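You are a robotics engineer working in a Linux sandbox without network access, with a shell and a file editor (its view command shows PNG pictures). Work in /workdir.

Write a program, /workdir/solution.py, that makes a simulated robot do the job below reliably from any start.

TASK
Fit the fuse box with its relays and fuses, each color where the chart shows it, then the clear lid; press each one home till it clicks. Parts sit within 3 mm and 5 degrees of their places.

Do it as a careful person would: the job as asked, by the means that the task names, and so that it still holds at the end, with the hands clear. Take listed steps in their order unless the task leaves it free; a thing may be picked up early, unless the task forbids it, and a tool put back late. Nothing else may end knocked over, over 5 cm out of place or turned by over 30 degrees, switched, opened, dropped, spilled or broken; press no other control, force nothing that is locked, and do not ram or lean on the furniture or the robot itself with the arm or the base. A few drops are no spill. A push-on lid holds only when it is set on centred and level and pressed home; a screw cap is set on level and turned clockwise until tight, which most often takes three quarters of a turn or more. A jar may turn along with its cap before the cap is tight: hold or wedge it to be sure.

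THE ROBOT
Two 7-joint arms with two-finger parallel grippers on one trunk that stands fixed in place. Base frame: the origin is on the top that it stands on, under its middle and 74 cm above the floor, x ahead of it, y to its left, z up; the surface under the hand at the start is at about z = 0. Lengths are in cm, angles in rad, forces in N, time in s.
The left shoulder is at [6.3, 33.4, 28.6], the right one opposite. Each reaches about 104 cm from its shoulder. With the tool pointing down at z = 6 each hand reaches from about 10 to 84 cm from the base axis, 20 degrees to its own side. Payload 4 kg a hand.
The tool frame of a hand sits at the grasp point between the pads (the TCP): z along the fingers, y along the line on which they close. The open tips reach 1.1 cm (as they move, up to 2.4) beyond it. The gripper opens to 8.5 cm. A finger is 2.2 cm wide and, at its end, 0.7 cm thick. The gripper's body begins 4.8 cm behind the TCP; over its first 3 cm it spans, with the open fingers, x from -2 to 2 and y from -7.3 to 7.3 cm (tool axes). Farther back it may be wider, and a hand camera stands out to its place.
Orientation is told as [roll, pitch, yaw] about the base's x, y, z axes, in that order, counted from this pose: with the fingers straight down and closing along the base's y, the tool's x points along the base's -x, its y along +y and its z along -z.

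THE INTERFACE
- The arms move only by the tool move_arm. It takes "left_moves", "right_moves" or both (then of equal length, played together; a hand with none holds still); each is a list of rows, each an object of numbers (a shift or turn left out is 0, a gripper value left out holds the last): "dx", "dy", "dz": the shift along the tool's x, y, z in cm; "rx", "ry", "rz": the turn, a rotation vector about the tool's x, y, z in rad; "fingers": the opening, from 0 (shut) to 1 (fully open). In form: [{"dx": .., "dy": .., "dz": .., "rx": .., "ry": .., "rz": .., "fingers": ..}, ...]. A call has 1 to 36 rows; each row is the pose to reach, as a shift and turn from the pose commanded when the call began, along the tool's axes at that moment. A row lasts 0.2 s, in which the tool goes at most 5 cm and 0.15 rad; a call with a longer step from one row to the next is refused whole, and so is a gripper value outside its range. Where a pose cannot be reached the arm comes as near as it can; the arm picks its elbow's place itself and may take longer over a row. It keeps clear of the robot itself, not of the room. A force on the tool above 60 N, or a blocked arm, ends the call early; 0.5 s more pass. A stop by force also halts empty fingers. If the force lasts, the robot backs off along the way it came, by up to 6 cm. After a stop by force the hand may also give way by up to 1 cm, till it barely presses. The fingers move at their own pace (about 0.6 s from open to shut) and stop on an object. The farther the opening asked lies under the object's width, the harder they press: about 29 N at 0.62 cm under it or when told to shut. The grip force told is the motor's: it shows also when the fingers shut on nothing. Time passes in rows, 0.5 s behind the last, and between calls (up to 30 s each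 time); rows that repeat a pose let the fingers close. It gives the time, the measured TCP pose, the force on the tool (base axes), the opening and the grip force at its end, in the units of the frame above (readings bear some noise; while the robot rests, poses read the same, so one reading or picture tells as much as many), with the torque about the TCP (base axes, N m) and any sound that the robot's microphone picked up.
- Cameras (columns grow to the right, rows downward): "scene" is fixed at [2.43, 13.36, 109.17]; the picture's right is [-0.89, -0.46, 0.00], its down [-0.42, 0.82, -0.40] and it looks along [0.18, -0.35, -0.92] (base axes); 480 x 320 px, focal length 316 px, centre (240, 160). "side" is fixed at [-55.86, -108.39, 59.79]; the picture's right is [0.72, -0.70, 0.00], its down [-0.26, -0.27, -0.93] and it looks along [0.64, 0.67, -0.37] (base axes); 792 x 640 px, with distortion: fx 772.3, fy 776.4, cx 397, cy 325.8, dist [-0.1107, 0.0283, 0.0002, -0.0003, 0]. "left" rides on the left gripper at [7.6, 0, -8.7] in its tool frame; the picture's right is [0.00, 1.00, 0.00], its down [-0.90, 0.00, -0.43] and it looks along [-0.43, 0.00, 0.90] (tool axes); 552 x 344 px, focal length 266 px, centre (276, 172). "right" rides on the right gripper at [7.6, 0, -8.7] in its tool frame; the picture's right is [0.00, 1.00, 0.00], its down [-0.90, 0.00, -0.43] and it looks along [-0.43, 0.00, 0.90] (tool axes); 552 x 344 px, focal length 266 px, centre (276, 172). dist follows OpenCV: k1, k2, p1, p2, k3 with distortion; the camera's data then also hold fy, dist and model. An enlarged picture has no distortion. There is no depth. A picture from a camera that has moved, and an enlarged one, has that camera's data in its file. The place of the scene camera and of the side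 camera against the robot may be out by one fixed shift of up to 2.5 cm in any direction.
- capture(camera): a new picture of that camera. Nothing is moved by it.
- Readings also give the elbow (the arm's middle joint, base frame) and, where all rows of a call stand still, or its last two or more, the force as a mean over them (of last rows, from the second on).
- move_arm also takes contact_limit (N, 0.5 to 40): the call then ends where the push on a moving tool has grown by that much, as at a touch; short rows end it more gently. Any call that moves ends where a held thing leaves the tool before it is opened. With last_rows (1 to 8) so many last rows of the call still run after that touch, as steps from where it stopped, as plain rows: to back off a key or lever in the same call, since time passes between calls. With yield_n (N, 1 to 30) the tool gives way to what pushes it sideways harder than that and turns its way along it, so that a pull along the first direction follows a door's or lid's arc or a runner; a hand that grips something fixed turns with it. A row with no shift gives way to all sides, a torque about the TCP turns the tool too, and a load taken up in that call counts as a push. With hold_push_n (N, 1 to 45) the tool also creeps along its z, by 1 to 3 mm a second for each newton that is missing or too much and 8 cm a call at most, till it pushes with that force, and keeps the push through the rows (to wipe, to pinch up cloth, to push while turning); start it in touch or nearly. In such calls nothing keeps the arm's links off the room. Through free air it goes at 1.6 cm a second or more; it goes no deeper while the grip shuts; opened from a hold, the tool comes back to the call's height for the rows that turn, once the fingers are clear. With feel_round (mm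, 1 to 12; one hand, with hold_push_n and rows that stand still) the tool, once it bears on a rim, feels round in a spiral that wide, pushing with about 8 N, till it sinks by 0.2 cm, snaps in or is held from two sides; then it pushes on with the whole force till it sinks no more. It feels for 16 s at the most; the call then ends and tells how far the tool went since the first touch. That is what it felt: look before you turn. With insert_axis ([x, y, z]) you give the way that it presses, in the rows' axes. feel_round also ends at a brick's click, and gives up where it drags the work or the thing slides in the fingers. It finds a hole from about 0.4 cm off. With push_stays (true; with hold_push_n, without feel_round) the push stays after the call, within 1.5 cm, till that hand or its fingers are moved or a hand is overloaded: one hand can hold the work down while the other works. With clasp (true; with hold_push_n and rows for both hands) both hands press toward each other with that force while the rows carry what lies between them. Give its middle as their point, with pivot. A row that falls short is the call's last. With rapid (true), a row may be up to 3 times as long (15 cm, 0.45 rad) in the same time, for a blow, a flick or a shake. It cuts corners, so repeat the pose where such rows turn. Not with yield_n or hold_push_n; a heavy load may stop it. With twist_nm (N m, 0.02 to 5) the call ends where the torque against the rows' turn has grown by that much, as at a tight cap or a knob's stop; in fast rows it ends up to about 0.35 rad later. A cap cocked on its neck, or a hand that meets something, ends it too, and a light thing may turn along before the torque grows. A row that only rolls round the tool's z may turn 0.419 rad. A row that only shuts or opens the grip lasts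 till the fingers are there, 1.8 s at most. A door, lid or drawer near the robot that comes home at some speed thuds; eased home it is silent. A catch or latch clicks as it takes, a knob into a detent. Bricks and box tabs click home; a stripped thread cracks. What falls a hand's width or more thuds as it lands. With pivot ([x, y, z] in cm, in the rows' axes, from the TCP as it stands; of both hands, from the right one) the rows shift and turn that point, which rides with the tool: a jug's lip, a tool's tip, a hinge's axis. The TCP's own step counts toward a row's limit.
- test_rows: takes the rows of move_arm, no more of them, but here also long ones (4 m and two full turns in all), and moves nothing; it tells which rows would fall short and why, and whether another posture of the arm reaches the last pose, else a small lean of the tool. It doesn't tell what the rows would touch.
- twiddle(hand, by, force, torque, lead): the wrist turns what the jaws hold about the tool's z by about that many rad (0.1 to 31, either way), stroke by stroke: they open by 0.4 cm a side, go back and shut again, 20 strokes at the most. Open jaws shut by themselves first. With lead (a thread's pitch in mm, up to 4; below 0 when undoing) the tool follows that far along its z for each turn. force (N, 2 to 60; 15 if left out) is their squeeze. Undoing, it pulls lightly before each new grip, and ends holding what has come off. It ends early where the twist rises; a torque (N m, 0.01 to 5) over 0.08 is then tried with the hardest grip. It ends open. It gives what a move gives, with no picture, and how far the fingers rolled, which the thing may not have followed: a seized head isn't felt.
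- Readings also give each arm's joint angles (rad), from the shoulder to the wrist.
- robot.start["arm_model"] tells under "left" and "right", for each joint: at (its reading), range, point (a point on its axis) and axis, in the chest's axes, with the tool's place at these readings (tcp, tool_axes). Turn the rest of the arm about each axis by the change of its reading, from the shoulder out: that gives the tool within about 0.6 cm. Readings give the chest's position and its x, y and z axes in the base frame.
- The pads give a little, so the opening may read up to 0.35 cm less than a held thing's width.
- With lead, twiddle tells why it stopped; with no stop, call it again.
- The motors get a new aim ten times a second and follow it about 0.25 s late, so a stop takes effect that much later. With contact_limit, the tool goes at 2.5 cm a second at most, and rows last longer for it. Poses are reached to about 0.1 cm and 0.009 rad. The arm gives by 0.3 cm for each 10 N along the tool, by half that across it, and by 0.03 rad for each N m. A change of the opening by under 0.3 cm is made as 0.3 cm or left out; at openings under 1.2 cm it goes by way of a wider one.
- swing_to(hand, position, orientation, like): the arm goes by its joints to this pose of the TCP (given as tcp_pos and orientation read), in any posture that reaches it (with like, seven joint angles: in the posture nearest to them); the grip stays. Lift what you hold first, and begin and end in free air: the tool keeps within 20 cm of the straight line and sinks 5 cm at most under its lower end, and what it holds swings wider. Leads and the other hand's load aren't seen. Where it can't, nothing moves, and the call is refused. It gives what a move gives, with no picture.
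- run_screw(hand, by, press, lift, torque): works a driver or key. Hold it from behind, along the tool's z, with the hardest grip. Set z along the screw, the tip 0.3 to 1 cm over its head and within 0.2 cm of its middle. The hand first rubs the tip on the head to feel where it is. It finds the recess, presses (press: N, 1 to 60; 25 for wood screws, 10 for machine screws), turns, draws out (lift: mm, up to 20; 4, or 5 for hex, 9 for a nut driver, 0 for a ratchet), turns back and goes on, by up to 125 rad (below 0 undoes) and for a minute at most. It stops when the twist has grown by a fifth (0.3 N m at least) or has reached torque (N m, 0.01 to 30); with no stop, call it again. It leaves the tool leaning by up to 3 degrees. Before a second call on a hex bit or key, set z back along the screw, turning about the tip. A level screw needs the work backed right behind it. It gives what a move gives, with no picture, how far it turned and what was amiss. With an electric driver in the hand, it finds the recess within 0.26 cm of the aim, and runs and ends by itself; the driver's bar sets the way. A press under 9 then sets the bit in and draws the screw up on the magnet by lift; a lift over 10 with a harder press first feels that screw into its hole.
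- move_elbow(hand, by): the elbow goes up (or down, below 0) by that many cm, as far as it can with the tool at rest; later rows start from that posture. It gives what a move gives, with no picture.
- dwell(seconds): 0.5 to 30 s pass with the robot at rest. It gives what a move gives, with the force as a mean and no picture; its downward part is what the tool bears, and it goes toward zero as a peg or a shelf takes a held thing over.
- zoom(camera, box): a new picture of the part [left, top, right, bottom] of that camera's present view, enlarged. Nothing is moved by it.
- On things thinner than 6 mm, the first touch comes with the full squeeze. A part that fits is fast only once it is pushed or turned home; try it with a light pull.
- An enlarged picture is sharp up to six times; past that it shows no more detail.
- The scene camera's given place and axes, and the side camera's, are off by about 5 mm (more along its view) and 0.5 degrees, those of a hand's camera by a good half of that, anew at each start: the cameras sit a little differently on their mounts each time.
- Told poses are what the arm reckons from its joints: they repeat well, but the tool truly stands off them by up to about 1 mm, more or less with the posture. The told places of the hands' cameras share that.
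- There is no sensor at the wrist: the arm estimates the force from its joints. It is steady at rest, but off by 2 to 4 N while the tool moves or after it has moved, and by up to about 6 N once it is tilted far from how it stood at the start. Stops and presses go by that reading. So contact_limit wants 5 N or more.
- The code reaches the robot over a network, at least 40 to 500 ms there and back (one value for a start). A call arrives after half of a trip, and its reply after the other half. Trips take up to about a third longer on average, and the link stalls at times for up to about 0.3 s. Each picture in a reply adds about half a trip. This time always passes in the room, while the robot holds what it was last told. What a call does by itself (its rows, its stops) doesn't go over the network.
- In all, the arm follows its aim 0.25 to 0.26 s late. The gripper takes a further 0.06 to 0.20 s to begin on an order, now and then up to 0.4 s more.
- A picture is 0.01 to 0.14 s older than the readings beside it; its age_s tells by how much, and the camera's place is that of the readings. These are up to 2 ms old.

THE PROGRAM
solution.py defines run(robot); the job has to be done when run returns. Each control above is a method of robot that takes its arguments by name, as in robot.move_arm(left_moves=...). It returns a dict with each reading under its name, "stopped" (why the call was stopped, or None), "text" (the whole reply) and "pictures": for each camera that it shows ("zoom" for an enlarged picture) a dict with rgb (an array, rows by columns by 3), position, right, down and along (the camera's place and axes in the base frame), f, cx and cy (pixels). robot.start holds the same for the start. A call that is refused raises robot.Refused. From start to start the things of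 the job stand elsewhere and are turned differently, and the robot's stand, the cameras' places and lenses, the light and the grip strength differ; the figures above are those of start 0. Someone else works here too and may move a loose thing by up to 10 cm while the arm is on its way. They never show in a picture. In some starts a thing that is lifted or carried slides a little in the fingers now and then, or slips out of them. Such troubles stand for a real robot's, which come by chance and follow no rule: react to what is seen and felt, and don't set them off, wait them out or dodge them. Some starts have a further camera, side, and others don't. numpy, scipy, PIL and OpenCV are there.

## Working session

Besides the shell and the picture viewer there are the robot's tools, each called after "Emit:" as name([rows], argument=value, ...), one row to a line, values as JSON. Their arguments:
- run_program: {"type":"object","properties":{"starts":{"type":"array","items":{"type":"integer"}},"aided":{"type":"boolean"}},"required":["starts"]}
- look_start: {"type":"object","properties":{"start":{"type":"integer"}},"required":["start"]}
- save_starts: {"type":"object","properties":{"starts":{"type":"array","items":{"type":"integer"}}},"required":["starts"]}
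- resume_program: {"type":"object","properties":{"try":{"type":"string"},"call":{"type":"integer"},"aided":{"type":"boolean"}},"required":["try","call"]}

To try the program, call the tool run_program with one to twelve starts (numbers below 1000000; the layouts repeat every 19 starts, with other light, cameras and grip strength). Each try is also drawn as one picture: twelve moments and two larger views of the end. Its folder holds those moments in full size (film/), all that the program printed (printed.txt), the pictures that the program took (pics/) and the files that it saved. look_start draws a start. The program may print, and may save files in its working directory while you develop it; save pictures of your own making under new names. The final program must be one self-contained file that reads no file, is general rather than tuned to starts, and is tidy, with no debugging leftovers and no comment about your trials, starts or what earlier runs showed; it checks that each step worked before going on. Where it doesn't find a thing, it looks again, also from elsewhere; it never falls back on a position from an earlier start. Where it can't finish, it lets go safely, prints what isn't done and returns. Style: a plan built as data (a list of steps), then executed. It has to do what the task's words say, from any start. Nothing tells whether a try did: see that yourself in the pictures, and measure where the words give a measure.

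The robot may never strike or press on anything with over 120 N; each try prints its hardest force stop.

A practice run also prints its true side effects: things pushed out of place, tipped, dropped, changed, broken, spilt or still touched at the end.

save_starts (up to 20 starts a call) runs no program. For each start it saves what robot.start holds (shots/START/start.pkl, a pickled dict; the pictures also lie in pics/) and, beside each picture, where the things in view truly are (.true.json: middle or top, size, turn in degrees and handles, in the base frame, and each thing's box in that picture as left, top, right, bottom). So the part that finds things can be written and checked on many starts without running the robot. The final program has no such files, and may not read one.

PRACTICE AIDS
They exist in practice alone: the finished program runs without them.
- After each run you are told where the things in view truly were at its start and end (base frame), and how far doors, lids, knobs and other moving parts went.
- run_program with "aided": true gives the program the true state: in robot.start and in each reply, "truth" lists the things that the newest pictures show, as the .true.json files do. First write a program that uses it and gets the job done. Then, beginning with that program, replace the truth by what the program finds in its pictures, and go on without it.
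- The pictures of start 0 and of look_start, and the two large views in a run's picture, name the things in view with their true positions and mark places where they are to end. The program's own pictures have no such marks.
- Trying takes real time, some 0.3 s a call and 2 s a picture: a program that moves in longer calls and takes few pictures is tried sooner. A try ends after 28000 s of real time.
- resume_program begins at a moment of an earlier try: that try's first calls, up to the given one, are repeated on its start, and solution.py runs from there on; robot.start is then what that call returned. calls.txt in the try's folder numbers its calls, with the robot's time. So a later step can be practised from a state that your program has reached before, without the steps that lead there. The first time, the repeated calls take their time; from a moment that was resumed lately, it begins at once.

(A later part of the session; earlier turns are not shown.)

Emit:
run_program(starts=[142,143,144,145,146,147,148], aided=false)

```text
start 142: the program ran to its end; ended at 1957 s after 735 calls; force stops 0; side effects: none; picture: runs/034_start142/film.png
truly, at the start (base frame, cm): green fuse middle [23.6, -8.6, 0.7], turned -118.0 degrees; pink fuse middle [35.2, -11.5, 0.7], turned 177.0 degrees; red fuse middle [29.1, 23.4, 0.7], turned 135.0 degrees; blue fuse middle [26.2, 6.8, 0.7], turned -61.0 degrees; yellow fuse middle [34.7, 6.8, 0.7], turned 74.0 degrees; blue fuse middle [7.9, 6.5, 0.7], turned 76.0 degrees; pink fuse middle [33.6, 1.0, 0.7], turned 0.0 degrees; yellow fuse middle [25.8, -3.9, 0.7], turned 96.0 degrees; red fuse middle [37.7, 16.6, 0.7], turned 81.0 degrees; green fuse middle [40.8, -5.9, 0.7], turned 116.0 degrees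; gray relay middle [72.8, 18.3, 1.2], turned 110.0 degrees; orange relay middle [40.8, 24.2, 1.2], turned -26.0 degrees; white relay middle [81.9, 34.4, 1.2], turned 67.0 degrees; gray relay middle [58.2, -4.3, 1.2], turned 20.0 degrees; clear lid middle [87.6, -2.6, 2.9], turned 79.0 degrees; fuse chart middle [53.0, -27.7, 13.3], turned -173.0 degrees
truly, at the end (base frame, cm): green fuse middle [44.8, 10.6, 4.2], turned -180.0 degrees; pink fuse middle [55.6, 10.6, 4.2], turned 180.0 degrees; red fuse middle [48.4, 10.6, 4.2], turned -180.0 degrees; blue fuse middle [48.4, 6.2, 4.2], turned -180.0 degrees; yellow fuse middle [44.8, 6.2, 4.2], turned 179.0 degrees; blue fuse middle [59.2, 10.6, 4.2], turned -180.0 degrees; pink fuse middle [55.6, 6.2, 4.2], turned 180.0 degrees; yellow fuse middle [52.0, 10.6, 4.2], turned 180.0 degrees; red fuse middle [52.0, 6.2, 4.2], turned -180.0 degrees; green fuse middle [59.2, 6.2, 4.2], turned 180.0 degrees; gray relay middle [44.7, 1.5, 4.9], turned -180.0 degrees; orange relay middle [54.4, 1.5, 4.8], turned 180.0 degrees; white relay middle [49.6, 1.5, 4.8], turned 180.0 degrees; gray relay middle [59.2, 1.5, 4.8], turned 180.0 degrees; clear lid middle [52.0, 6.0, 6.2], turned 0.0 degrees
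All parts and the lid have clicked home.

start 143: the program ran to its end; ended at 2085 s after 919 calls; force stops 0; side effects: none; picture: runs/034_start143/film.png
truly, at the start (base frame, cm): green fuse middle [41.8, -5.1, 0.7], turned 98.0 degrees; pink fuse middle [27.4, 27.6, 0.7], turned -174.0 degrees; red fuse middle [28.0, -12.3, 0.7], turned -9.0 degrees; blue fuse middle [33.2, 9.0, 0.7], turned 149.0 degrees; yellow fuse middle [46.9, -8.1, 0.7], turned -28.0 degrees; blue fuse middle [16.6, 14.5, 0.7], turned -162.0 degrees; pink fuse middle [20.5, -0.2, 0.7], turned -67.0 degrees; yellow fuse middle [39.6, 17.1, 0.7], turned -30.0 degrees; red fuse middle [24.7, 0.4, 0.7], turned -176.0 degrees; green fuse middle [6.4, 12.1, 0.7], turned -91.0 degrees; gray relay middle [72.4, 23.3, 1.2], turned 30.0 degrees; orange relay middle [53.1, 21.9, 1.2], turned 122.0 degrees; white relay middle [46.3, 26.5, 1.2], turned -136.0 degrees; gray relay middle [64.7, 15.3, 1.2], turned -85.0 degrees; clear lid middle [92.1, 4.8, 2.9], turned 30.0 degrees; fuse chart middle [56.9, -28.4, 13.3], turned 176.0 degrees
truly, at the end (base frame, cm): green fuse middle [59.2, 6.2, 4.2], turned 180.0 degrees; pink fuse middle [55.6, 10.6, 4.2], turned 180.0 degrees; red fuse middle [48.4, 10.6, 4.2], turned 180.0 degrees; blue fuse middle [48.4, 6.2, 4.2], turned 180.0 degrees; yellow fuse middle [44.8, 6.2, 4.2], turned -180.0 degrees; blue fuse middle [59.2, 10.6, 4.2], turned -180.0 degrees; pink fuse middle [55.6, 6.2, 4.2], turned 180.0 degrees; yellow fuse middle [52.0, 10.6, 4.2], turned -180.0 degrees; red fuse middle [52.0, 6.2, 4.2], turned 179.0 degrees; green fuse middle [44.8, 10.6, 4.2], turned -180.0 degrees; gray relay middle [44.8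, 1.5, 4.8], turned -180.0 degrees; orange relay middle [54.4, 1.5, 4.8], turned 180.0 degrees; white relay middle [49.6, 1.5, 4.8], turned 180.0 degrees; gray relay middle [59.2, 1.5, 4.8], turned -180.0 degrees; clear lid middle [52.0, 6.0, 6.2], turned 180.0 degrees
fit socket 5: the left hand did not get there: stopped (left hand): the held thing left the tool; the commanded pose is now the measured one
fit socket 5: the left hand did not get there: stopped (left hand): the held thing left the tool; the commanded pose is now the measured one
fit socket 5: the right hand did not get there: stopped (right hand): the held thing left the tool; the commanded pose is now the measured one
fit socket 6: the left hand did not get there: stopped in row 5 (left hand): the held thing left the tool; the commanded pose is now the measured one
All parts and the lid have clicked home.

start 144: the program ran to its end; ended at 1915 s after 901 calls; force stops 0; side effects: none; picture: runs/034_start144/film.png
truly, at the start (base frame, cm): green fuse middle [27.2, -7.7, 0.7], turned -107.0 degrees; pink fuse middle [14.3, 2.4, 0.7], turned -176.0 degrees; red fuse middle [20.3, 9.7, 0.7], turned -73.0 degrees; blue fuse middle [43.7, -7.9, 0.7], turned -7.0 degrees; yellow fuse middle [35.0, -4.9, 0.7], turned 86.0 degrees; blue fuse middle [50.5, 17.3, 0.7], turned 86.0 degrees; pink fuse middle [31.2, 12.0, 0.7], turned 67.0 degrees; yellow fuse middle [27.7, 26.0, 0.7], turned -15.0 degrees; red fuse middle [9.9, 14.9, 0.7], turned -5.0 degrees; green fuse middle [22.1, 26.1, 0.7], turned -78.0 degrees; gray relay middle [87.3, 27.7, 1.2], turned -18.0 degrees; orange relay middle [56.9, 22.5, 1.2], turned -25.0 degrees; white relay middle [95.7, 6.0, 1.2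], turned 72.0 degrees; gray relay middle [73.0, 17.0, 1.2], turned 29.0 degrees; clear lid middle [79.7, 1.0, 2.9], turned 99.0 degrees; fuse chart middle [46.1, -29.0, 13.3], turned 169.0 degrees
truly, at the end (base frame, cm): green fuse middle [59.2, 6.2, 4.2], turned -179.0 degrees; pink fuse middle [55.6, 10.6, 4.2], turned -180.0 degrees; red fuse middle [52.0, 6.2, 4.2], turned -180.0 degrees; blue fuse middle [48.4, 6.2, 4.2], turned -180.0 degrees; yellow fuse middle [44.8, 6.2, 4.2], turned -180.0 degrees; blue fuse middle [59.2, 10.6, 4.2], turned 180.0 degrees; pink fuse middle [55.6, 6.2, 4.2], turned -180.0 degrees; yellow fuse middle [52.0, 10.6, 4.2], turned -180.0 degrees; red fuse middle [48.4, 10.6, 4.2], turned 180.0 degrees; green fuse middle [44.8, 10.6, 4.2], turned -180.0 degrees; gray relay middle [59.2, 1.5, 4.8], turned -180.0 degrees; orange relay middle [54.4, 1.5, 4.8], turned -180.0 degrees; white relay middle [49.6, 1.5, 4.8], turned 180.0 degrees; gray relay middle [44.8, 1.5, 4.8], turned -180.0 degrees; clear lid middle [52.0, 6.0, 6.2], turned 180.0 degrees
fit socket 1: the fingers did not close on the gray relay
fit socket 1: the gray relay is not where it was
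fit socket 8: the right hand did not get there: stopped (right hand): the held thing left the tool; the commanded pose is now the measured one
fit socket 13: the red fuse is not where it was
All parts and the lid have clicked home.

start 145: the program ran to its end; ended at 2157 s after 985 calls; force stops 0; side effects: none; picture: runs/034_start145/film.png
truly, at the start (base frame, cm): green fuse middle [27.0, 2.5, 0.7], turned 175.0 degrees; pink fuse middle [31.7, 3.4, 0.7], turned -108.0 degrees; red fuse middle [27.0, 8.8, 0.7], turned 88.0 degrees; blue fuse middle [51.4, 15.4, 0.7], turned -113.0 degrees; yellow fuse middle [34.2, 14.1, 0.7], turned 12.0 degrees; blue fuse middle [21.8, 3.4, 0.7], turned -135.0 degrees; pink fuse middle [43.2, -4.6, 0.7], turned 138.0 degrees; yellow fuse middle [11.4, 7.8, 0.7], turned -152.0 degrees; red fuse middle [34.7, -1.0, 0.7], turned 176.0 degrees; green fuse middle [36.3, 30.1, 0.7], turned -59.0 degrees; gray relay middle [63.1, -3.8, 1.2], turned -57.0 degrees; orange relay middle [48.1, 30.3, 1.2], turned 17.0 degrees; white relay middle [72.3, 30.0, 1.2], turned 126.0 degrees; gray relay middle [61.0, 23.5, 1.2], turned 61.0 degrees; clear lid middle [84.8, -2.3, 2.9], turned 19.0 degrees; fuse chart middle [55.7, -25.5, 13.3], turned -177.0 degrees
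truly, at the end (base frame, cm): green fuse middle [59.2, 6.2, 4.2], turned -180.0 degrees; pink fuse middle [55.6, 6.2, 4.2], turned 180.0 degrees; red fuse middle [48.4, 10.6, 4.2], turned -180.0 degrees; blue fuse middle [59.2, 10.6, 4.2], turned 180.0 degrees; yellow fuse middle [44.8, 6.2, 4.2], turned 180.0 degrees; blue fuse middle [48.4, 6.2, 4.2], turned -180.0 degrees; pink fuse middle [55.6, 10.6, 4.2], turned -180.0 degrees; yellow fuse middle [52.0, 10.6, 4.2], turned -180.0 degrees; red fuse middle [52.0, 6.2, 4.2], turned 180.0 degrees; green fuse middle [44.8, 10.6, 4.2], turned -179.0 degrees; gray relay middle [59.2, 1.5, 4.8], turned 180.0 degrees; orange relay middle [54.4, 1.5, 4.8], turned 180.0 degrees; white relay middle [49.6, 1.5, 4.8], turned -180.0 degrees; gray relay middle [44.8, 1.5, 4.8], turned -180.0 degrees; clear lid middle [52.0, 6.0, 6.2], turned -180.0 degrees
fit socket 2: the orange relay is not as it was
fit socket 2: the orange relay is not as it was
fit socket 2: the orange relay is not as it was
fit socket 2: the orange relay is not as it was
fit socket 2: the orange relay is not as it was
fit socket 4: the fingers did not close on the gray relay
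fit socket 4: the gray relay is not where it was
fit socket 6: the right hand did not get there: stopped in row 6 (right hand): the held thing left the tool; the commanded pose is now the measured one
fit socket 10: the blue fuse is not as it was
fit socket 11: the right hand did not get there: stopped in row 5 (right hand): the held thing left the tool; the commanded pose is now the measured one
fit socket 12: the right hand did not get there: stopped (right hand): the held thing left the tool; the commanded pose is now the measured one
All parts and the lid have clicked home.

start 146: the program ran to its end; ended at 2010 s after 811 calls; force stops 0; side effects: none; picture: runs/034_start146/film.png
truly, at the start (base frame, cm): green fuse middle [46.0, -13.0, 0.7], turned -14.0 degrees; pink fuse middle [40.1, -18.9, 0.7], turned -60.0 degrees; red fuse middle [22.0, -27.9, 0.7], turned 145.0 degrees; blue fuse middle [29.0, -35.1, 0.7], turned -99.0 degrees; yellow fuse middle [29.5, -29.7, 0.7], turned -126.0 degrees; blue fuse middle [33.6, -42.0, 0.7], turned -149.0 degrees; pink fuse middle [4.3, -21.7, 0.7], turned -114.0 degrees; yellow fuse middle [38.7, -52.6, 0.7], turned 176.0 degrees; red fuse middle [10.9, -45.6, 0.7], turned 26.0 degrees; green fuse middle [41.6, -23.2, 0.7], turned 67.0 degrees; gray relay middle [9.4, 21.3, 1.2], turned -62.0 degrees; orange relay middle [39.2, 5.5, 1.2], turned -170.0 degrees; white relay middle [23.1, 35.8, 1.2], turned 140.0 degrees; gray relay middle [18.3, 6.3, 1.2], turned -3.0 degrees; clear lid middle [41.6, 20.4, 2.9], turned -4.0 degrees; fuse chart middle [60.5, -12.3, 13.3], turned -91.0 degrees
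truly, at the end (base frame, cm): green fuse middle [28.8, -0.8, 4.2], turned -90.0 degrees; pink fuse middle [28.8, -4.4, 4.2], turned -90.0 degrees; red fuse middle [28.8, -8.0, 4.2], turned -90.0 degrees; blue fuse middle [28.8, -11.6, 4.2], turned -90.0 degrees; yellow fuse middle [28.8, -15.2, 4.2], turned -90.0 degrees; blue fuse middle [24.4, -0.8, 4.2], turned -90.0 degrees; pink fuse middle [24.4, -4.4, 4.2], turned -91.0 degrees; yellow fuse middle [24.4, -8.0, 4.2], turned -90.0 degrees; red fuse middle [24.4, -11.6, 4.2], turned -90.0 degrees; green fuse middle [24.4, -15.2, 4.2], turned -90.0 degrees; gray relay middle [33.5, -15.2, 4.8], turned -90.0 degrees; orange relay middle [33.5, -5.6, 4.8], turned -90.0 degrees; white relay middle [33.5, -10.4, 4.8], turned -90.0 degrees; gray relay middle [33.5, -0.8, 4.8], turned -90.0 degrees; clear lid middle [29.0, -8.0, 6.2], turned -90.0 degrees
fit socket 4: the fingers did not close on the gray relay
fit socket 4: the gray relay is not where it was
fit socket 13: the red fuse is not where it was
All parts and the lid have clicked home.

start 147: the program ran to its end; ended at 2033 s after 822 calls; force stops 0; side effects: none; picture: runs/034_start147/film.png
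truly, at the start (base frame, cm): green fuse middle [43.8, 29.5, 0.7], turned -31.0 degrees; pink fuse middle [30.1, -8.3, 0.7], turned 153.0 degrees; red fuse middle [33.6, 8.9, 0.7], turned -22.0 degrees; blue fuse middle [20.0, 28.7, 0.7], turned 62.0 degrees; yellow fuse middle [30.7, 18.6, 0.7], turned -110.0 degrees; blue fuse middle [48.1, -5.3, 0.7], turned 104.0 degrees; pink fuse middle [35.5, -9.2, 0.7], turned -25.0 degrees; yellow fuse middle [37.8, -3.5, 0.7], turned 96.0 degrees; red fuse middle [27.8, 1.4, 0.7], turned 95.0 degrees; green fuse middle [38.8, 12.0, 0.7], turned -78.0 degrees; gray relay middle [73.6, 10.9, 1.2], turned 140.0 degrees; orange relay middle [60.6, -7.6, 1.2], turned -166.0 degrees; white relay middle [70.8, -1.5, 1.2], turned 84.0 degrees; gray relay middle [52.3, 16.6, 1.2], turned 162.0 degrees; clear lid middle [90.9, 3.5, 2.9], turned -23.0 degrees; fuse chart middle [44.1, -26.7, 13.3], turned 172.0 degrees
truly, at the end (base frame, cm): green fuse middle [44.8, 10.6, 4.2], turned -179.0 degrees; pink fuse middle [55.6, 10.6, 4.2], turned -180.0 degrees; red fuse middle [52.0, 6.2, 4.2], turned -180.0 degrees; blue fuse middle [59.2, 10.6, 4.2], turned 180.0 degrees; yellow fuse middle [52.0, 10.6, 4.2], turned 180.0 degrees; blue fuse middle [48.4, 6.2, 4.2], turned 180.0 degrees; pink fuse middle [55.6, 6.2, 4.2], turned 180.0 degrees; yellow fuse middle [44.8, 6.2, 4.2], turned -180.0 degrees; red fuse middle [48.4, 10.6, 4.2], turned -180.0 degrees; green fuse middle [59.2, 6.2, 4.2], turned -180.0 degrees; gray relay middle [44.8, 1.5, 4.8], turned -180.0 degrees; orange relay middle [54.4, 1.5, 4.8], turned -180.0 degrees; white relay middle [49.6, 1.5, 4.8], turned 180.0 degrees; gray relay middle [59.2, 1.5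, 4.8], turned -180.0 degrees; clear lid middle [52.0, 6.0, 6.2], turned 180.0 degrees
measure the box with the left hand: the print on the box is not to be made out
fit socket 4: the left hand did not get there: stopped (left hand): the held thing left the tool; the commanded pose is now the measured one
fit socket 4: the left hand did not get there: stopped (left hand): the held thing left the tool; the commanded pose is now the measured one
fit socket 9: the left hand did not get there: stopped in row 8 (left hand): the held thing left the tool; the commanded pose is now the measured one
All parts and the lid have clicked home.

start 148: the program ran to its end; ended at 2227 s after 839 calls; force stops 0; side effects: none; picture: runs/034_start148/film.png
truly, at the start (base frame, cm): green fuse middle [9.1, -4.1, 0.7], turned 177.0 degrees; pink fuse middle [42.4, 8.3, 0.7], turned 123.0 degrees; red fuse middle [9.5, -18.8, 0.7], turned 19.0 degrees; blue fuse middle [45.8, 2.8, 0.7], turned -178.0 degrees; yellow fuse middle [41.7, 20.1, 0.7], turned 154.0 degrees; blue fuse middle [32.1, -34.4, 0.7], turned -72.0 degrees; pink fuse middle [35.9, -8.7, 0.7], turned -142.0 degrees; yellow fuse middle [37.5, 2.6, 0.7], turned -32.0 degrees; red fuse middle [23.0, -10.7, 0.7], turned -30.0 degrees; green fuse middle [21.7, -2.9, 0.7], turned -153.0 degrees; gray relay middle [15.4, 37.1, 1.2], turned 41.0 degrees; orange relay middle [10.8, 13.9, 1.2], turned -66.0 degrees; white relay middle [40.3, 40.7, 1.2], turned -109.0 degrees; gray relay middle [45.2, 27.3, 1.2], turned -118.0 degrees; clear lid middle [39.0, 57.8, 2.9], turned 118.0 degrees; fuse chart middle [63.1, 6.5, 13.3], turned -100.0 degrees
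truly, at the end (base frame, cm): green fuse middle [24.4, 9.8, 4.2], turned -90.0 degrees; pink fuse middle [28.8, 20.6, 4.2], turned -90.0 degrees; red fuse middle [24.4, 13.4, 4.2], turned -90.0 degrees; blue fuse middle [28.8, 13.4, 4.2], turned -90.0 degrees; yellow fuse middle [28.8, 9.8, 4.2], turned -90.0 degrees; blue fuse middle [24.4, 24.2, 4.2], turned -90.0 degrees; pink fuse middle [24.4, 20.6, 4.2], turned -90.0 degrees; yellow fuse middle [24.4, 17.0, 4.2], turned -91.0 degrees; red fuse middle [28.8, 17.0, 4.2], turned -90.0 degrees; green fuse middle [28.8, 24.2, 4.2], turned -90.0 degrees; gray relay middle [33.5, 9.8, 4.8], turned -90.0 degrees; orange relay middle [33.5, 19.4, 4.8], turned -90.0 degrees; white relay middle [33.5, 14.6, 4.8], turned -90.0 degrees; gray relay middle [33.5, 24.2, 4.8], turned -90.0 degrees; clear lid middle [29.0, 17.0, 6.2], turned 90.0 degrees
fit socket 5: the left hand did not get there: stopped (left hand): the held thing left the tool; the commanded pose is now the measured one
fit socket 13: the left hand did not get there: stopped in row 13 (left hand): the held thing left the tool; the commanded pose is now the measured one
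All parts and the lid have clicked home.
```

```bash
cd /workdir && sed -n 420,1000p solution.py
```

```text
    def project(self, points):
        """Pixels of points; those behind the camera land far outside."""
        local = (np.asarray(points, float) - self.frame[:3, 3]) @ self.frame[:3, :3]
        return self.centre + self.focal * local[..., :2] / np.maximum(local[..., 2:], 1e-3)

    def scale(self, point):
        """Pixels for each cm at a point."""
        return self.focal / max((point - self.frame[:3, 3]) @ self.frame[:3, 2], 1e-3)

    def onto(self, pixels, height, frame=None):
        """Where the sight lines of pixels meet a level plane."""
        frame = self.frame if frame is None else frame
        flat = (np.asarray(pixels, float) - self.centre) / self.focal
        sight = flat @ frame[:3, :2].T + frame[:3, 2]
        return frame[:3, 3] + sight * (height - frame[2, 3]) / np.minimum(sight[..., 2:], -1e-3)

    def sample(self, image, points):
        """The values of an image at points; zero outside the picture."""
        column, row = np.moveaxis(np.rint(np.clip(self.project(points), -9, 9999)).astype(int), -1, 0)
        inside = (column >= 0) & (column < self.shape[1]) & (row >= 0) & (row < self.shape[0])
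        return image[row * inside, column * inside] * inside

    def flatten(self, image, plane, half, scale):
        """An image as seen square on to a plane, with the plane's y along the rows."""
        x, y = np.meshgrid(*(np.arange(-round(h * scale), round(h * scale) + 1) / scale for h in half))
        pixels = self.project(carry(plane, np.dstack([x, y, 0 * x]))).astype(np.float32)
        return cv2.remap(image, pixels[..., 0], pixels[..., 1], cv2.INTER_LINEAR)

    def cover(self, points):
        """The pixels that the convex hull of points covers."""
        mask = np.zeros(self.shape, np.uint8)
        ahead = (points - self.frame[:3, 3]) @ self.frame[:3, 2] > 0.5
        if ahead.sum() > 2:
            pixels = np.clip(self.project(points[ahead]), -9999, 9999)
            cv2.fillConvexPoly(mask, cv2.convexHull(np.rint(pixels).astype(np.int32)), 1)
        return mask > 0

    def cover_blocks(self, blocks, margin=0.0):
        mask = np.zeros(self.shape, bool)
        for frame, half in blocks:
            mask |= self.cover(carry(frame, corners(np.add(half, margin))))
        return mask

    def cover_rods(self, rods):
        mask = np.zeros(self.shape, np.uint8)
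        for start, end, radius in rods:
            for point in np.linspace(start, end, int(np.linalg.norm(end - start) / radius * 2) + 2):
                size = radius * self.scale(point)
                if size < self.focal:
                    pixel = np.clip(self.project(point), -9999, 9999)
                    cv2.circle(mask, tuple(int(v) for v in pixel), int(size), 1, -1)
        return mask > 0


def spread(half_x, half_y, step, z=0.0):
    """Points over a rectangle."""
    x, y = np.meshgrid(*(np.linspace(-h, h, round(2 * h / step) + 1) for h in (half_x, half_y)))
    return np.column_stack([x.ravel(), y.ravel(), np.full(x.size, z)])


def rim(half_x, half_y, step, z=0.0):
    """Points round a rectangle."""
    points = spread(half_x, half_y, step, z)
    return points[(np.abs(points[:, :2]) > np.array([half_x, half_y]) - 1e-6).any(1)]


def search(picture, model, middle, reach, swing):
    """Slide a model, a list of (points, mask they should lie on), over the bench near a pose.

    Gives the best pose and its score: 1 if all fits, 0 if nothing is seen.
    """
    votes = [np.where(picture.hidden, 0, np.where(mask, 1.0, -1.0)) for _, mask in model]
    best, step, yaw_step = (*middle[:2, 3], heading(middle)), min(1.6, reach / 3), min(0.1, swing / 2)
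    while True:
        blur = np.clip(0.35 * step * picture.scale(np.array([*best[:2], 0])), 0.7, 6)
        maps = [cv2.GaussianBlur(image, (0, 0), blur) for image in votes]
        places = spread(reach, reach, step) + (*best[:2], 0)
        yaws = best[2] + np.linspace(-swing, swing, round(2 * swing / yaw_step) + 1)
        scores = np.array([np.mean([picture.sample(image, places[:, None] + carry(turn("z", yaw), points)).mean(1)
                                    for (points, _), image in zip(model, maps)], 0) for yaw in yaws])
        i, j = np.unravel_index(scores.argmax(), scores.shape)
        best = (*places[j, :2], yaws[i])
        if step < 0.2:
            return planar(*best), scores[i, j]
        reach, swing, step, yaw_step = 2 * step, 2 * yaw_step, step / 2, yaw_step / 2


def find_box(picture, middle, reach):
    """The box as a dark slab on wood; which long side is its front stays open."""
    dark = (picture.light < -0.4) & (picture.vivid < 0.2)
    plain = picture.vivid < 0.15
    model = [(rim(BOX_HALF[0] - 0.8, BOX_HALF[1] - 0.6, 2.5, DECK), dark),
             (spread(7, 4.5, 3.5, DECK), plain | dark),
             (rim(BOX_HALF[0] + 1, BOX_HALF[1] + 1, 2.5, DECK), ~dark),
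             (rim(BOX_HALF[0] + 4.5, BOX_HALF[1] + 4.5, 4, DECK), picture.wood)]
    return search(picture, model, middle, reach, np.pi / 2)


def chart_field(socket):
    """Points in a socket's coloured field on the chart, in the chart's frame."""
    half = (2.5, 1.75) if socket.kind is RELAY else (1.95, 1.45)
    return carry(CHART_FACE @ shift(socket.x * CHART_SCALE, CHART_ROWS[socket.y]), rim(*half, 0.9))


def find_chart(picture, middle, reach, swing):
    """The chart as vivid fields on a dark panel within a pale margin."""
    dark = (picture.light < -0.4) & (picture.vivid < 0.35)
    pale = (picture.light > -0.35) & (picture.vivid < 0.33)
    fields = np.vstack([chart_field(s)[::4] for s in SOCKETS if s.kind is FUSE])
    gaps = [(x, y, 0) for x in (-17.8, -16.5, -9.75, -3.25, 3.25, 9.75, 16.5, 17.8) for y in (-6.3, 0.7)]
    gaps += [(x, y, 0) for x in (-17.8, -8.6, 0, 8.6, 17.8) for y in (8, 10.5)]
    margin = np.vstack([rim(20, 11.9, 4) + (0, 0.1, 0), spread(18, 0, 4) + (0, -14, 0)])
    model = [(fields, picture.vivid > 0.35), (carry(CHART_FACE, gaps), dark),
             (carry(CHART_FACE, margin), pale)]
    return search(picture, model, middle, reach, swing)


def hue_name(hue):
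    return min(HUES, key=lambda name: abs(wrap(np.radians(hue - HUES[name]))))


def chart_colours(picture, chart):
    """The colour that the chart shows for each socket; None where a field is not in view."""
    def median(image, points):
        return np.median(picture.sample(image, carry(chart, points)))

    margin = carry(CHART_FACE, rim(20, 14, 1))
    margin = margin[picture.sample(~picture.hidden & (picture.vivid < 0.33), carry(chart, margin))]
    colours = []
    for socket in SOCKETS:
        field = chart_field(socket)
        field = field[picture.sample(~picture.hidden, carry(chart, field))]
        if len(field) < 8 or len(margin) < 20:
            colours.append(None)
            continue
        tint = [median(picture.tint[..., i], field) - median(picture.tint[..., i], margin) for i in (0, 1)]
        light = median(picture.light, field) - median(picture.light, margin)
        if np.hypot(*tint) > 0.25:
            colour = hue_name(np.degrees(np.arctan2(tint[1], tint[0])))
        else:
            colour = "white" if light > -0.22 else "gray" if light > -0.85 else None
        colours.append(colour if KIND_OF.get(colour) is socket.kind else None)
    return colours


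# The white print on the deck: a word under each socket and a frame round each relay's.
MARKS = np.array([(s.x - 0.02, s.y - LABEL_DROP[s.kind]) for s in SOCKETS]
                 + [(s.x, s.y) for s in SOCKETS if s.kind is RELAY])


def find_marks(picture, box, slack):
    """The marks seen within slack of their places: index in MARKS -> (pixel, width)."""
    scale, half, deck = 50, np.array(BOX_HALF), box @ shift(z=DECK)
    flat = picture.flatten(picture.rgb.min(2).astype(np.float32), deck, half, scale)
    hidden = picture.flatten(np.float32(~picture.hidden), deck, half, scale) < 1
    ground = cv2.morphologyEx(flat, cv2.MORPH_OPEN, np.ones((55, 25)))
    ink = flat - ground
    white = (ink > 0.5 * cv2.dilate(ink, np.ones((21, 31)))) & (ink > 0.45 * ground + 12)
    joined = cv2.morphologyEx(np.uint8(white & ~hidden), cv2.MORPH_CLOSE, np.ones((1, 17)))
    marks = {}
    for left, top, width, height, _ in cv2.connectedComponentsWithStats(joined)[2][1:]:
        size = np.array([width, height]) / scale
        middle = (np.array([left, top]) - 0.5) / scale + size / 2 - half
        index = int(np.linalg.norm(MARKS - middle, axis=1).argmin())
        if index < len(SOCKETS):
            fits = abs(size[1] - LABEL_HEIGHT - 0.04) < 0.09 + slack / 6 and 1.4 < size[0] < 3.15
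        else:
            fits = (np.abs(size - OUTLINE - 0.15) < 0.12 + slack / 6).all()
        if fits and np.linalg.norm(MARKS[index] - middle) < slack:
            marks[index] = picture.project(carry(deck, (*middle, 0))), size[0]
    return marks


def fit_box(views, box, fix, box_doubt, camera_doubt):
    """The box's pose and the camera's fix that best explain (picture, marks) views.

    The doubts tell how far each may be off now.  Gives both, and the miss of each mark.
    """
    doubt = np.array([box_doubt] * 2 + [box_doubt / 15] + [camera_doubt] * 3 + [min(camera_doubt / 100, 0.005)] * 3)

    def unpack(values):
        return box @ planar(*(values * doubt)[:3]), fix @ nudge((values * doubt)[3:])

    def misses(values):
        new_box, new_fix = unpack(values)
        return np.vstack([picture.onto([pixel for pixel, _ in marks.values()], DECK, picture.told @ new_fix)[:, :2]
                          - carry(new_box, np.pad(MARKS[list(marks)], ((0, 0), (0, 1))))[:, :2]
                          for picture, marks in views if marks])

    values = np.zeros(9)
    for loss in ("linear", "soft_l1", "cauchy"):
        values = least_squares(lambda v: np.append(misses(v) / 0.04, v / 2), values, loss=loss).x
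    return (*unpack(values), np.linalg.norm(misses(values), axis=1))


# ---------------------------------------------------------------------------- parts in pictures

ON_WIDE_SIDE = turn("x", np.pi / 2)
ON_NARROW_SIDE = turn("x", np.pi / 2) @ turn("z", np.pi / 2)
ON_HEAD = turn("x", np.pi)
PINS = np.array([(x, y, -RELAY.half[2] - RELAY.pins / 2) for x in (-0.85, 0.85) for y in (-0.65, 0.65)])
PIN_HALF = (0.32, 0.04, RELAY.pins / 2)
ROUNDING = 0.02
HUE_RANGES = {"red": (-25, 50), "blue": (110, 175), "green": (-175, -120),
              "yellow": (-100, -73), "orange": (-71, -30)}
PALEST = {"red": 0.32, "blue": 0.2, "green": 0.25}
BRASS = (-82, -59)
# How far right of its middle a part's print is blank: inside a fuse's zero, before a relay's last letter.
BLANK = {FUSE: 0.23, RELAY: 0.69}


def resting(kind, attitude):
    """The pose of a thing that rests at the origin in an attitude."""
    extent = np.abs(attitude[2, :3]) @ kind.half
    return shift(z=extent + kind.pins * (attitude[2, 2] > 0.9)) @ attitude


def leaning(frame):
    return np.abs(frame[2, :3]).max() < 0.999


def grow(mask, pixels):
    """A mask widened, or narrowed if pixels is below zero."""
    size = 2 * max(1, int(round(abs(pixels)))) + 1
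    change = cv2.dilate if pixels > 0 else cv2.erode
    return change(np.uint8(mask), cv2.getStructuringElement(cv2.MORPH_ELLIPSE, (size, size))) > 0


def family(colour):
    """Red and pink, and gray and white, are found alike and told apart afterwards."""
    return {"pink": "red", "white": "gray"}.get(colour, colour)


def colour_mask(picture, colour, glare=False):
    """The pixels that look like a thing of a colour's family; with glare, the paler ones as well."""
    colour = family(colour)
    if colour in HUE_RANGES:
        mask = picture.hued(*HUE_RANGES[colour], PALEST.get(colour, VIVID) if glare else VIVID)
    else:
        mask = picture.plain & (picture.black == (colour == "black"))
    if glare and colour == "red":
        mask |= picture.clipped & (picture.tint[..., 1] > 0.27)
    return mask & ~picture.hidden


def shade(picture, colour, face, scale):
    """Which of two like colours the pixels of an upward face have.

    Gray is darker than the lit wood near it, and bluer than white.
    """
    if family(colour) == "red":
        return "pink" if np.median(picture.hue[face]) > 6 else "red"
    if family(colour) == "gray":
        away = cv2.distanceTransform(np.uint8(~face), cv2.DIST_L2, 3) / scale
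        ground = picture.light[(away < 4) & picture.wood & ~picture.hidden]
        light = np.median(picture.light[face]) - max(np.percentile(ground, 90) if len(ground) > 20 else 0, 0.05)
        warmth = 0.21 - np.median(picture.tint[face] @ unit(-WOOD))
        return "white" if light + 4 * warmth > 0 else "gray"
    return colour


def face_colour(picture, colour, frame):
    """The colour of a resting thing's upward face; None if it is not of the colour's family."""
    half = np.array(KIND_OF[colour].half)
    tops = carry(frame, corners(half))
    face = picture.cover(tops[tops[:, 2] > frame[2, 3]])
    scale = picture.scale(frame[:3, 3])
    face = grow(face, -0.15 * scale) & ~picture.hidden
    own = face & colour_mask(picture, colour, True)
    if own.sum() <= (0.55 if family(colour) == "gray" else 0.4) * face.sum():
        return None
    return shade(picture, colour, own, scale)


# A blob: its colour, where it lies and points, whether it is seen well enough to go by, and on plain wood.
Sighting = namedtuple("Sighting", "colour point yaw sound alone")
# For the blob of each kind: its least area, and the least and greatest half width.
BLOB_SIZES = {FUSE: (1.2, 0.35, 1.6), RELAY: (3.5, 0.8, 2.3), LID: (4.5, 0.45, 1.2)}


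def sightings(picture, colour, covered, raised):
    """The blobs with the colour and size of a part or the lid's handle.

    covered marks the pixels to pass over, raised those where a thing would lie as high as the deck.
    """
    border = grow(np.pad(np.zeros(picture.shape), 1, constant_values=1), 2)[1:-1, 1:-1]
    found, cut = [], border | grow(picture.hidden | covered, 2)
    mask = grow(grow(colour_mask(picture, colour) & ~covered, -1), 1)
    depth = cv2.distanceTransform(np.uint8(mask), cv2.DIST_L2, 5)
    count, labels, stats, middles = cv2.connectedComponentsWithStats(np.uint8(mask))
    kind = KIND_OF[colour]
    least, thinnest, thickest = BLOB_SIZES[kind]
    for i in range(1, count):
        high = raised[int(middles[i, 1]), int(middles[i, 0])]
        height = DECK * high + (kind.pins + 1.4 if kind is LID else 1.2 * kind.half[1])
        place = picture.onto(middles[i], height)
        scale = picture.scale(place)
        if not least < stats[i, cv2.CC_STAT_AREA] / scale ** 2 < 22 or np.linalg.norm(place) > 115:
            continue
        blob = labels == i
        thickness = depth[blob].max() / scale
        if not thinnest < thickness < thickest or (high and picture.focal / scale > 53):
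            continue
        whole, inside = not cut[blob].any(), not border[blob].any()
        blob &= grow(depth > 0.6 * thickness * scale, 0.8 * thickness * scale)
        around = grow(blob, 1.4 * scale) & ~grow(blob, 0.8 * scale)
        points = picture.onto(np.argwhere(blob)[:, ::-1], height)
< truncated 4 characters >    sizes, axes = np.linalg.eigh(np.cov(points[:, :2].T))
        length, woody = np.sqrt(12 * sizes[1]), (picture.off_wood[around] < 0.16).mean()
        if kind is LID:
            fits = sound = 5.4 < length < 7.8 and not cut[blob].any() and woody > 0.7
        else:
            fits = length < 5.5 and mask[around].mean() < 0.25 and (high or woody > 0.3)
            sound = whole or (inside and (high or colour != "gray"))
        if fits:
            yaw, alone = np.arctan2(axes[1, 1], axes[0, 1]), whole and woody > 0.85
            found.append(Sighting(shade(picture, colour, blob, scale), points.mean(0), yaw, sound, alone))
    return found


class Edges:
    """The edges in a picture, to which the edges of a block are fitted."""

    MIDDLES = np.array([p for p in itertools.product((-1, 0, 1), repeat=3) if np.count_nonzero(p) == 2])
    ENDS = MIDDLES[:, None] + np.array([[-1], [1]]) * (MIDDLES == 0)[:, None]

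    def __init__(self, picture, point):
        self.picture, self.scale = picture, picture.scale(point)
        values = np.dstack([picture.light, 2 * picture.tint]).astype(np.float32)
        values = cv2.GaussianBlur(values, (0, 0), 0.015 * self.scale)
        slopes = (np.gradient(values, axis=1) + 1j * np.gradient(values, axis=0)) * self.scale
        doubled = (slopes ** 2).sum(2)
        size = int(0.06 * self.scale) * 2 + 3
        doubled /= cv2.dilate(np.abs(doubled), np.ones((size, size))) + 0.6 ** 2
        doubled[grow(picture.hidden, 0.05 * self.scale)] = 0
        self.sharp, self.blurred = np.dstack([doubled.real, doubled.imag]).astype(np.float32), {}

    def score(self, frames, half, blur):
        """For each pose of a block, the share of its visible edges that lie on the picture's."""
        if blur not in self.blurred:
            self.blurred[blur] = cv2.GaussianBlur(self.sharp, (0, 0), blur * self.scale) * np.hypot(1, blur / 0.03)
        rotations, positions = frames[:, :3, :3], frames[:, None, :3, 3]
        eye = (self.picture.frame[:3, 3] - positions) @ rotations
        visible = (eye * self.MIDDLES > half).any(2)
        ends = (self.ENDS * np.subtract(half, ROUNDING)).reshape(-1, 3) @ rotations.transpose(0, 2, 1) + positions
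        ends = self.picture.project(ends).reshape(-1, 2, 2).astype(np.float32)
        line = ends[:, 1] - ends[:, 0]
        pixels = ends[:, :1] + np.linspace(0.1, 0.9, 10, dtype=np.float32)[:, None] * line[:, None]
        seen = cv2.remap(self.blurred[blur], pixels.reshape(len(frames), -1, 2), None, cv2.INTER_LINEAR)
        seen = seen.reshape(-1, 10, 2).mean(1) @ (1, 1j)
        line = line @ (1, 1j)
        along = -(seen * np.exp(-2j * np.angle(line))).real.reshape(visible.shape)
        lengths = np.abs(line).reshape(visible.shape) * visible
        return (along * lengths).sum(1) / lengths.sum(1)

    def best(self, frames, half, blur):
        scores = self.score(frames, half, blur)
        return frames[scores.argmax()], scores.max()

    def refine(self, frame, half, axes):
        """Shift a block across the third of some axes and turn it about that one till it fits best."""
        for step in (0.12, 0.06, 0.03, 0.012):
            moves = np.linalg.inv(axes) @ pose(position=frame[:3, 3])
            centre = axes @ pose(position=moves[:3, 3])
            steps = np.arange(-3, 4) * step
            frames = centre @ planar_grid(steps, steps / max(half)) @ np.linalg.inv(centre) @ frame
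            frame, score = self.best(frames, half, max(step / 2, 0.02))
        return frame, score


def planar_grid(offsets, yaws):
    """Poses for all offsets along x and y with all yaws."""
    x, y, yaw = (values.ravel() for values in np.meshgrid(offsets, offsets, yaws))
    frames = np.tile(np.eye(4), (len(x), 1, 1))
    frames[:, :3, :3], frames[:, 0, 3], frames[:, 1, 3] = spin(UP, yaw), x, y
    return frames


def blob_middle(picture, colour, point, reach):
    """The middle pixel of the blob of a colour that is nearest a point, if one is within reach."""
    scale = picture.scale(point)
    mask = grow(colour_mask(picture, colour, True), -0.15 * scale)
    _, _, stats, middles = cv2.connectedComponentsWithStats(np.uint8(mask))
    middles = middles[1:][stats[1:, cv2.CC_STAT_AREA] > 0.6 * scale ** 2]
    gaps = np.linalg.norm(middles - picture.project(point), axis=1) / scale
    return middles[gaps.argmin()] if (gaps < reach).any() else None


def pin_evidence(picture, frame):
    """How well a relay's pins explain the brass round it, from 0 to 1."""
    body = picture.cover_blocks([(frame, RELAY.half)], 0.08)
    pins = picture.cover_blocks([(frame @ shift(*pin), PIN_HALF) for pin in PINS], 0.03)
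    near = picture.cover_blocks([(frame, RELAY.half)], RELAY.pins + 0.2) & ~picture.hidden
    brass = (picture.hued(*BRASS) | (picture.clipped & picture.plain & ~body)) & near
    scale = picture.scale(frame[:3, 3])
    brass = grow(grow(brass, -0.06 * scale), 0.06 * scale)
    wrong = (brass & ~pins & ~body).sum() + (pins & ~body & near & ~brass).sum()
    return 1 - wrong / (wrong + (brass & pins).sum() + 0.4 * scale ** 2)


def evidence(picture, colour, frame):
    """What speaks for a pose besides its edges: a relay's pins, or that a fuse's colour ends with it."""
    kind = KIND_OF[colour]
    if kind is FUSE:
        inner, outer = (picture.cover_blocks([(frame, kind.half)], margin) for margin in (0.12, 0.35))
        return -0.6 * (colour_mask(picture, colour) & outer & ~inner).sum() / max((outer & ~inner).sum(), 1)
    return 0.4 * pin_evidence(picture, frame) if kind is RELAY else 0.0


def brightness(picture, points):
    return picture.sample(cv2.GaussianBlur(np.log(picture.rgb.sum(2) + 9.0), (0, 0), 0.8), points)


def printed(picture, frame, end):
    """Whether one end (1 or -1) of a fuse bears its number; None if that end is not in view."""
    face = frame @ shift(z=end * FUSE.half[2])
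    facing = end * unit(picture.frame[:3, 3] - face[:3, 3]) @ face[:3, 2]
    points = carry(face, spread(0.55, 0.38, 0.03))
    if facing < 0.3 or not picture.sample(~picture.hidden, points).all():
        return None
    values, slopes = brightness(picture, points), np.column_stack([points - points.mean(0), np.ones(len(points))])
    return bool((values - slopes @ np.linalg.lstsq(slopes, values, rcond=1e-6)[0]).std() > 0.07)


def reads_backward(picture, kind, frame):
    """Whether the print on an upright part plainly runs against the x of a pose."""
    top, points = frame @ shift(z=kind.half[2]), spread(0.8 * kind.half[0], 0.45, 0.02)
    if not picture.sample(~picture.hidden, carry(top, points)).all():
        return False
    values = brightness(picture, carry(top, points))
    inked = points[values <= np.percentile(values, (3, 50)).mean()]
    middle = np.percentile(inked, (0.5, 99.5), axis=0).mean(0)
    left, right = (brightness(picture, carry(top, middle + spread(0.04, 0.13, 0.02) + (side * BLANK[kind], 0, 0)))
                   for side in (-1, 1))
    return left.mean() - right.mean() > 0.07


def measure(picture, colour, point, ground, known=None):
    """The pose of a thing that rests near a point, how well it fits, and whether its top end is certain.

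    A pose that is known from earlier pictures is preferred as long as it fits about as well.
    """
    kind, middle = KIND_OF[colour], blob_middle(picture, colour, point, 2.5)
    if middle is None:
        middle = picture.project(point + 0.4 * UP)
    edges = Edges(picture, point)
    grid = planar_grid(np.linspace(-0.8, 0.8, 9), np.linspace(0, np.pi, 32 if kind is LID else 24, endpoint=False))
    attitudes = [(np.eye(4), 0.0), (ON_WIDE_SIDE, 0.0), (ON_NARROW_SIDE, 0.03), (ON_HEAD, 0.03)]
    choices = []
    for attitude, doubt in attitudes[:{LID: 1, FUSE: 3, RELAY: 4}[kind]]:
        rest = shift(z=ground) @ resting(kind, attitude)
        frames = shift(*picture.onto(middle, rest[2, 3] + 0.4)[:2]) @ grid @ rest
        scores = edges.score(frames, kind.half, 0.12)
        for _ in range(3):
            start = frames[scores.argmax()]
            scores[np.abs(frames[:, :2] - start[:2]).max((1, 2)) < 0.45] = -1
            frame, fit = edges.refine(start, kind.half, np.eye(4))
            for twin in (frame, pose(turn("z", np.pi)[:3, :3] @ frame[:3, :3], frame[:3, 3])):
                choices.append((fit - doubt + evidence(picture, colour, twin), fit, twin))
    if known is not None:
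        frame, fit = edges.refine(known, kind.half, picture.frame if leaning(known) else np.eye(4))
        choices.append((fit + 0.06 + 0.15 * leaning(known) + evidence(picture, colour, frame), fit, frame))
    best, fit, frame = max(choices, key=lambda choice: choice[0])
    if kind is FUSE:
        top, bottom = printed(picture, frame, 1), printed(picture, frame, -1)
        if top is False or bottom:
            frame = frame @ turn("y", np.pi)
        return frame, fit, top is not None or bottom is not None
    rivals = [score for score, _, other in choices if other[:3, 2] @ frame[:3, 2] < 0.8]
    return frame, fit, max(rivals, default=-1) < best - 0.08


def levelled(frame):
    """The nearest pose in which one of the axes is upright."""
    up, rotation = np.abs(frame[2, :3]).argmax(), frame[:3, :3] * [[1], [1], [0]]
    rotation[:, up] = np.sign(frame[2, up]) * UP
    left, _, right = np.linalg.svd(rotation)
    return pose(left @ right, frame[:3, 3])


def anneal(frames, rate, steps, size, rng):
    """The pose of a thing of some size that rates best, found from many by ever smaller random steps."""
    for step in steps:
        sixes = rng.normal(0, 0.55 * step, (2500 // len(frames), 6)) / np.repeat((1, size), 3)
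        tries = frames[:, None] @ np.array([np.eye(4), *map(nudge, sixes)])
        scores = rate(tries.reshape(-1, 4, 4), 0.6 * step + 0.01).reshape(len(frames), -1)
        best = np.argsort(-scores.max(1))[:int(0.6 * len(frames)) + 1]
        frames = tries[best, scores[best].argmax(1)]
    return frames[0]


def carry_each(frames, points):
    return points @ frames[:, :3, :3].transpose(0, 2, 1) + frames[:, None, :3, 3]


def measure_freely(pictures, colour, point, taken, rng):
    """The pose of a thing that lies anyhow over a point, from pictures of several sides, and how well it fits.

    taken lists the blocks where it cannot be.  A level pose is preferred to a leaning one.
    """
    kind, half = KIND_OF[colour], np.array(KIND_OF[colour].half)
    views = [Edges(picture, point) for picture in pictures]
    masks = [colour_mask(picture, colour, True) + 0.5 * picture.hidden for picture in pictures]
    masks = [cv2.GaussianBlur(mask, (0, 0), 0.1 * view.scale) for mask, view in zip(masks, views)]

    def filled(points):
        gaps = np.min([block_distance(points.mean(1), block) for block in taken], 0)
        shares = [picture.sample(mask, points).mean(1) for picture, mask in zip(pictures, masks)]
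        return np.mean(shares, 0) - (gaps < 0.1)

    def rate(frames, blur):
        fits = np.mean([view.score(frames, half, blur) for view in views], 0)
        return fits + 0.5 * filled(carry_each(frames, corners(0.75 * half))), fits

    places = np.vstack([spread(3, 3, 0.25, z) for z in np.arange(0.5, 9, 0.25)]) + point * (1, 1, 0)
    votes = filled(places[:, None] + unit(Edges.MIDDLES) * half.mean())
    votes -= 0.02 * np.linalg.norm((places - point)[:, :2], axis=1)
    frames = np.array([pose(rotation, start) for start in (places[votes.argmax()], point)
                       for rotation in Rotation.from_quat(rng.normal(size=(100, 4))).as_matrix()])
    found = anneal(frames, lambda *args: rate(*args)[0], (0.25, 0.2, 0.15, 0.12, 0.09, 0.06, 0.04, 0.02), 1, rng)
    free = [found @ turn("x", quarter * np.pi / 2) for quarter in range(0, 4, 1 if kind is RELAY else 2)]
    choices = [(frame, 0.12) for frame in free] + [(levelled(frame), 0.05) for frame in free]
    choices += [(measure(picture, colour, point * (1, 1, 0) + (ground + 1) * UP, ground)[0], 0.0)
                for picture in pictures for ground in (0, DECK)]
    scores, fits = rate(np.array([frame for frame, _ in choices]), 0.05)
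    scores += [np.mean([evidence(picture, colour, frame) for picture in pictures]) - doubt
               for frame, doubt in choices]
    return choices[scores.argmax()][0], fits[scores.argmax()]


def measure_lid(pictures, point, box, rng):
    """The pose of a lid that lies near a point and may lean on the box, and how well it fits."""
    views = [Edges(picture, point) for picture in pictures]
    darks = [np.where(picture.hidden, 0.5, picture.black & (picture.vivid < 0.3)) for picture in pictures]
    tray, tray_half = shift(z=-LID.half[2] - LID.pins / 2), np.array([*LID_HALF, LID.pins / 2])
    bar = np.vstack([spread(3, 0.45, 0.75, z) for z in (-0.6, 0.6)])

    def rate(frames, blur):
        return np.mean([view.score(frames, LID.half, min(blur, 0.2)) + view.score(frames @ tray, tray_half, blur)
                        + view.picture.sample(dark, carry_each(frames, bar)).mean(1) - 1
                        for view, dark in zip(views, darks)], 0) / 2

    count = 30000
    leans = Rotation.from_rotvec(rng.normal(0, 0.25, (count, 3)) * rng.random((count, 1)) ** 0.3 * (1, 1, 0))
    frames = np.tile(np.eye(4), (count, 1, 1))
    frames[:, :3, :3] = leans.as_matrix() @ spin(UP, rng.uniform(0, np.pi, count))
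    frames[:, :2, 3] = point[:2] + rng.normal(0, 4.5, (count, 2))
    feet = carry_each(np.linalg.inv(box) @ frames @ tray, rim(*LID_HALF, 2.6, -LID.pins / 2))
    over_deck = (np.abs(feet[..., :2]) < np.add(BOX_HALF, 0.5)).all(2)
    frames[:, 2, 3] = (over_deck * (DECK + rng.uniform(-0.7, 2.6, (count, 1))) - feet[..., 2]).max(1)
    scores = np.concatenate([rate(some, 0.5) for some in np.split(frames, 10)])
    frame = anneal(frames[np.argsort(-scores)[:300]], rate, np.geomspace(0.9, 0.05, 12), 9, rng)
    fit, on_bench = rate(frame[None], 0.06)[0], resting(LID, np.eye(4))
    if frame[2, 3] < on_bench[2, 3] + 0.2:
        return planar(*frame[:2, 3], heading(frame)) @ on_bench, fit
    return frame @ shift(z=0.2), fit


# ---------------------------------------------------------------------------- the robot's controls

FULL_OPENING = 8.5


class Rig:
    """The robot's controls in terms of poses, with its last readings and its cameras' fixes."""

    def __init__(self, robot):
        self.robot, self.readings = robot, robot.start
        chest = pose(np.array(robot.start["chest axes"]).T, robot.start["chest position"])
        self.arms = {hand: Arm(robot.start["arm_model"][hand], chest) for hand in HANDS}
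        self.aim = {hand: self.tool(hand) for hand in HANDS}
        self.fix = {camera: np.eye(4) for camera in (*HANDS, "scene")}
        self.bench = {}
        self.clicked = False

    def tool(self, hand):
        rotation = Rotation.from_euler("xyz", self.readings[hand + "_orientation"]).as_matrix()
        return pose(rotation, self.readings[hand + "_tcp_pos"]) @ DOWN

    def joints(self, hand):
```

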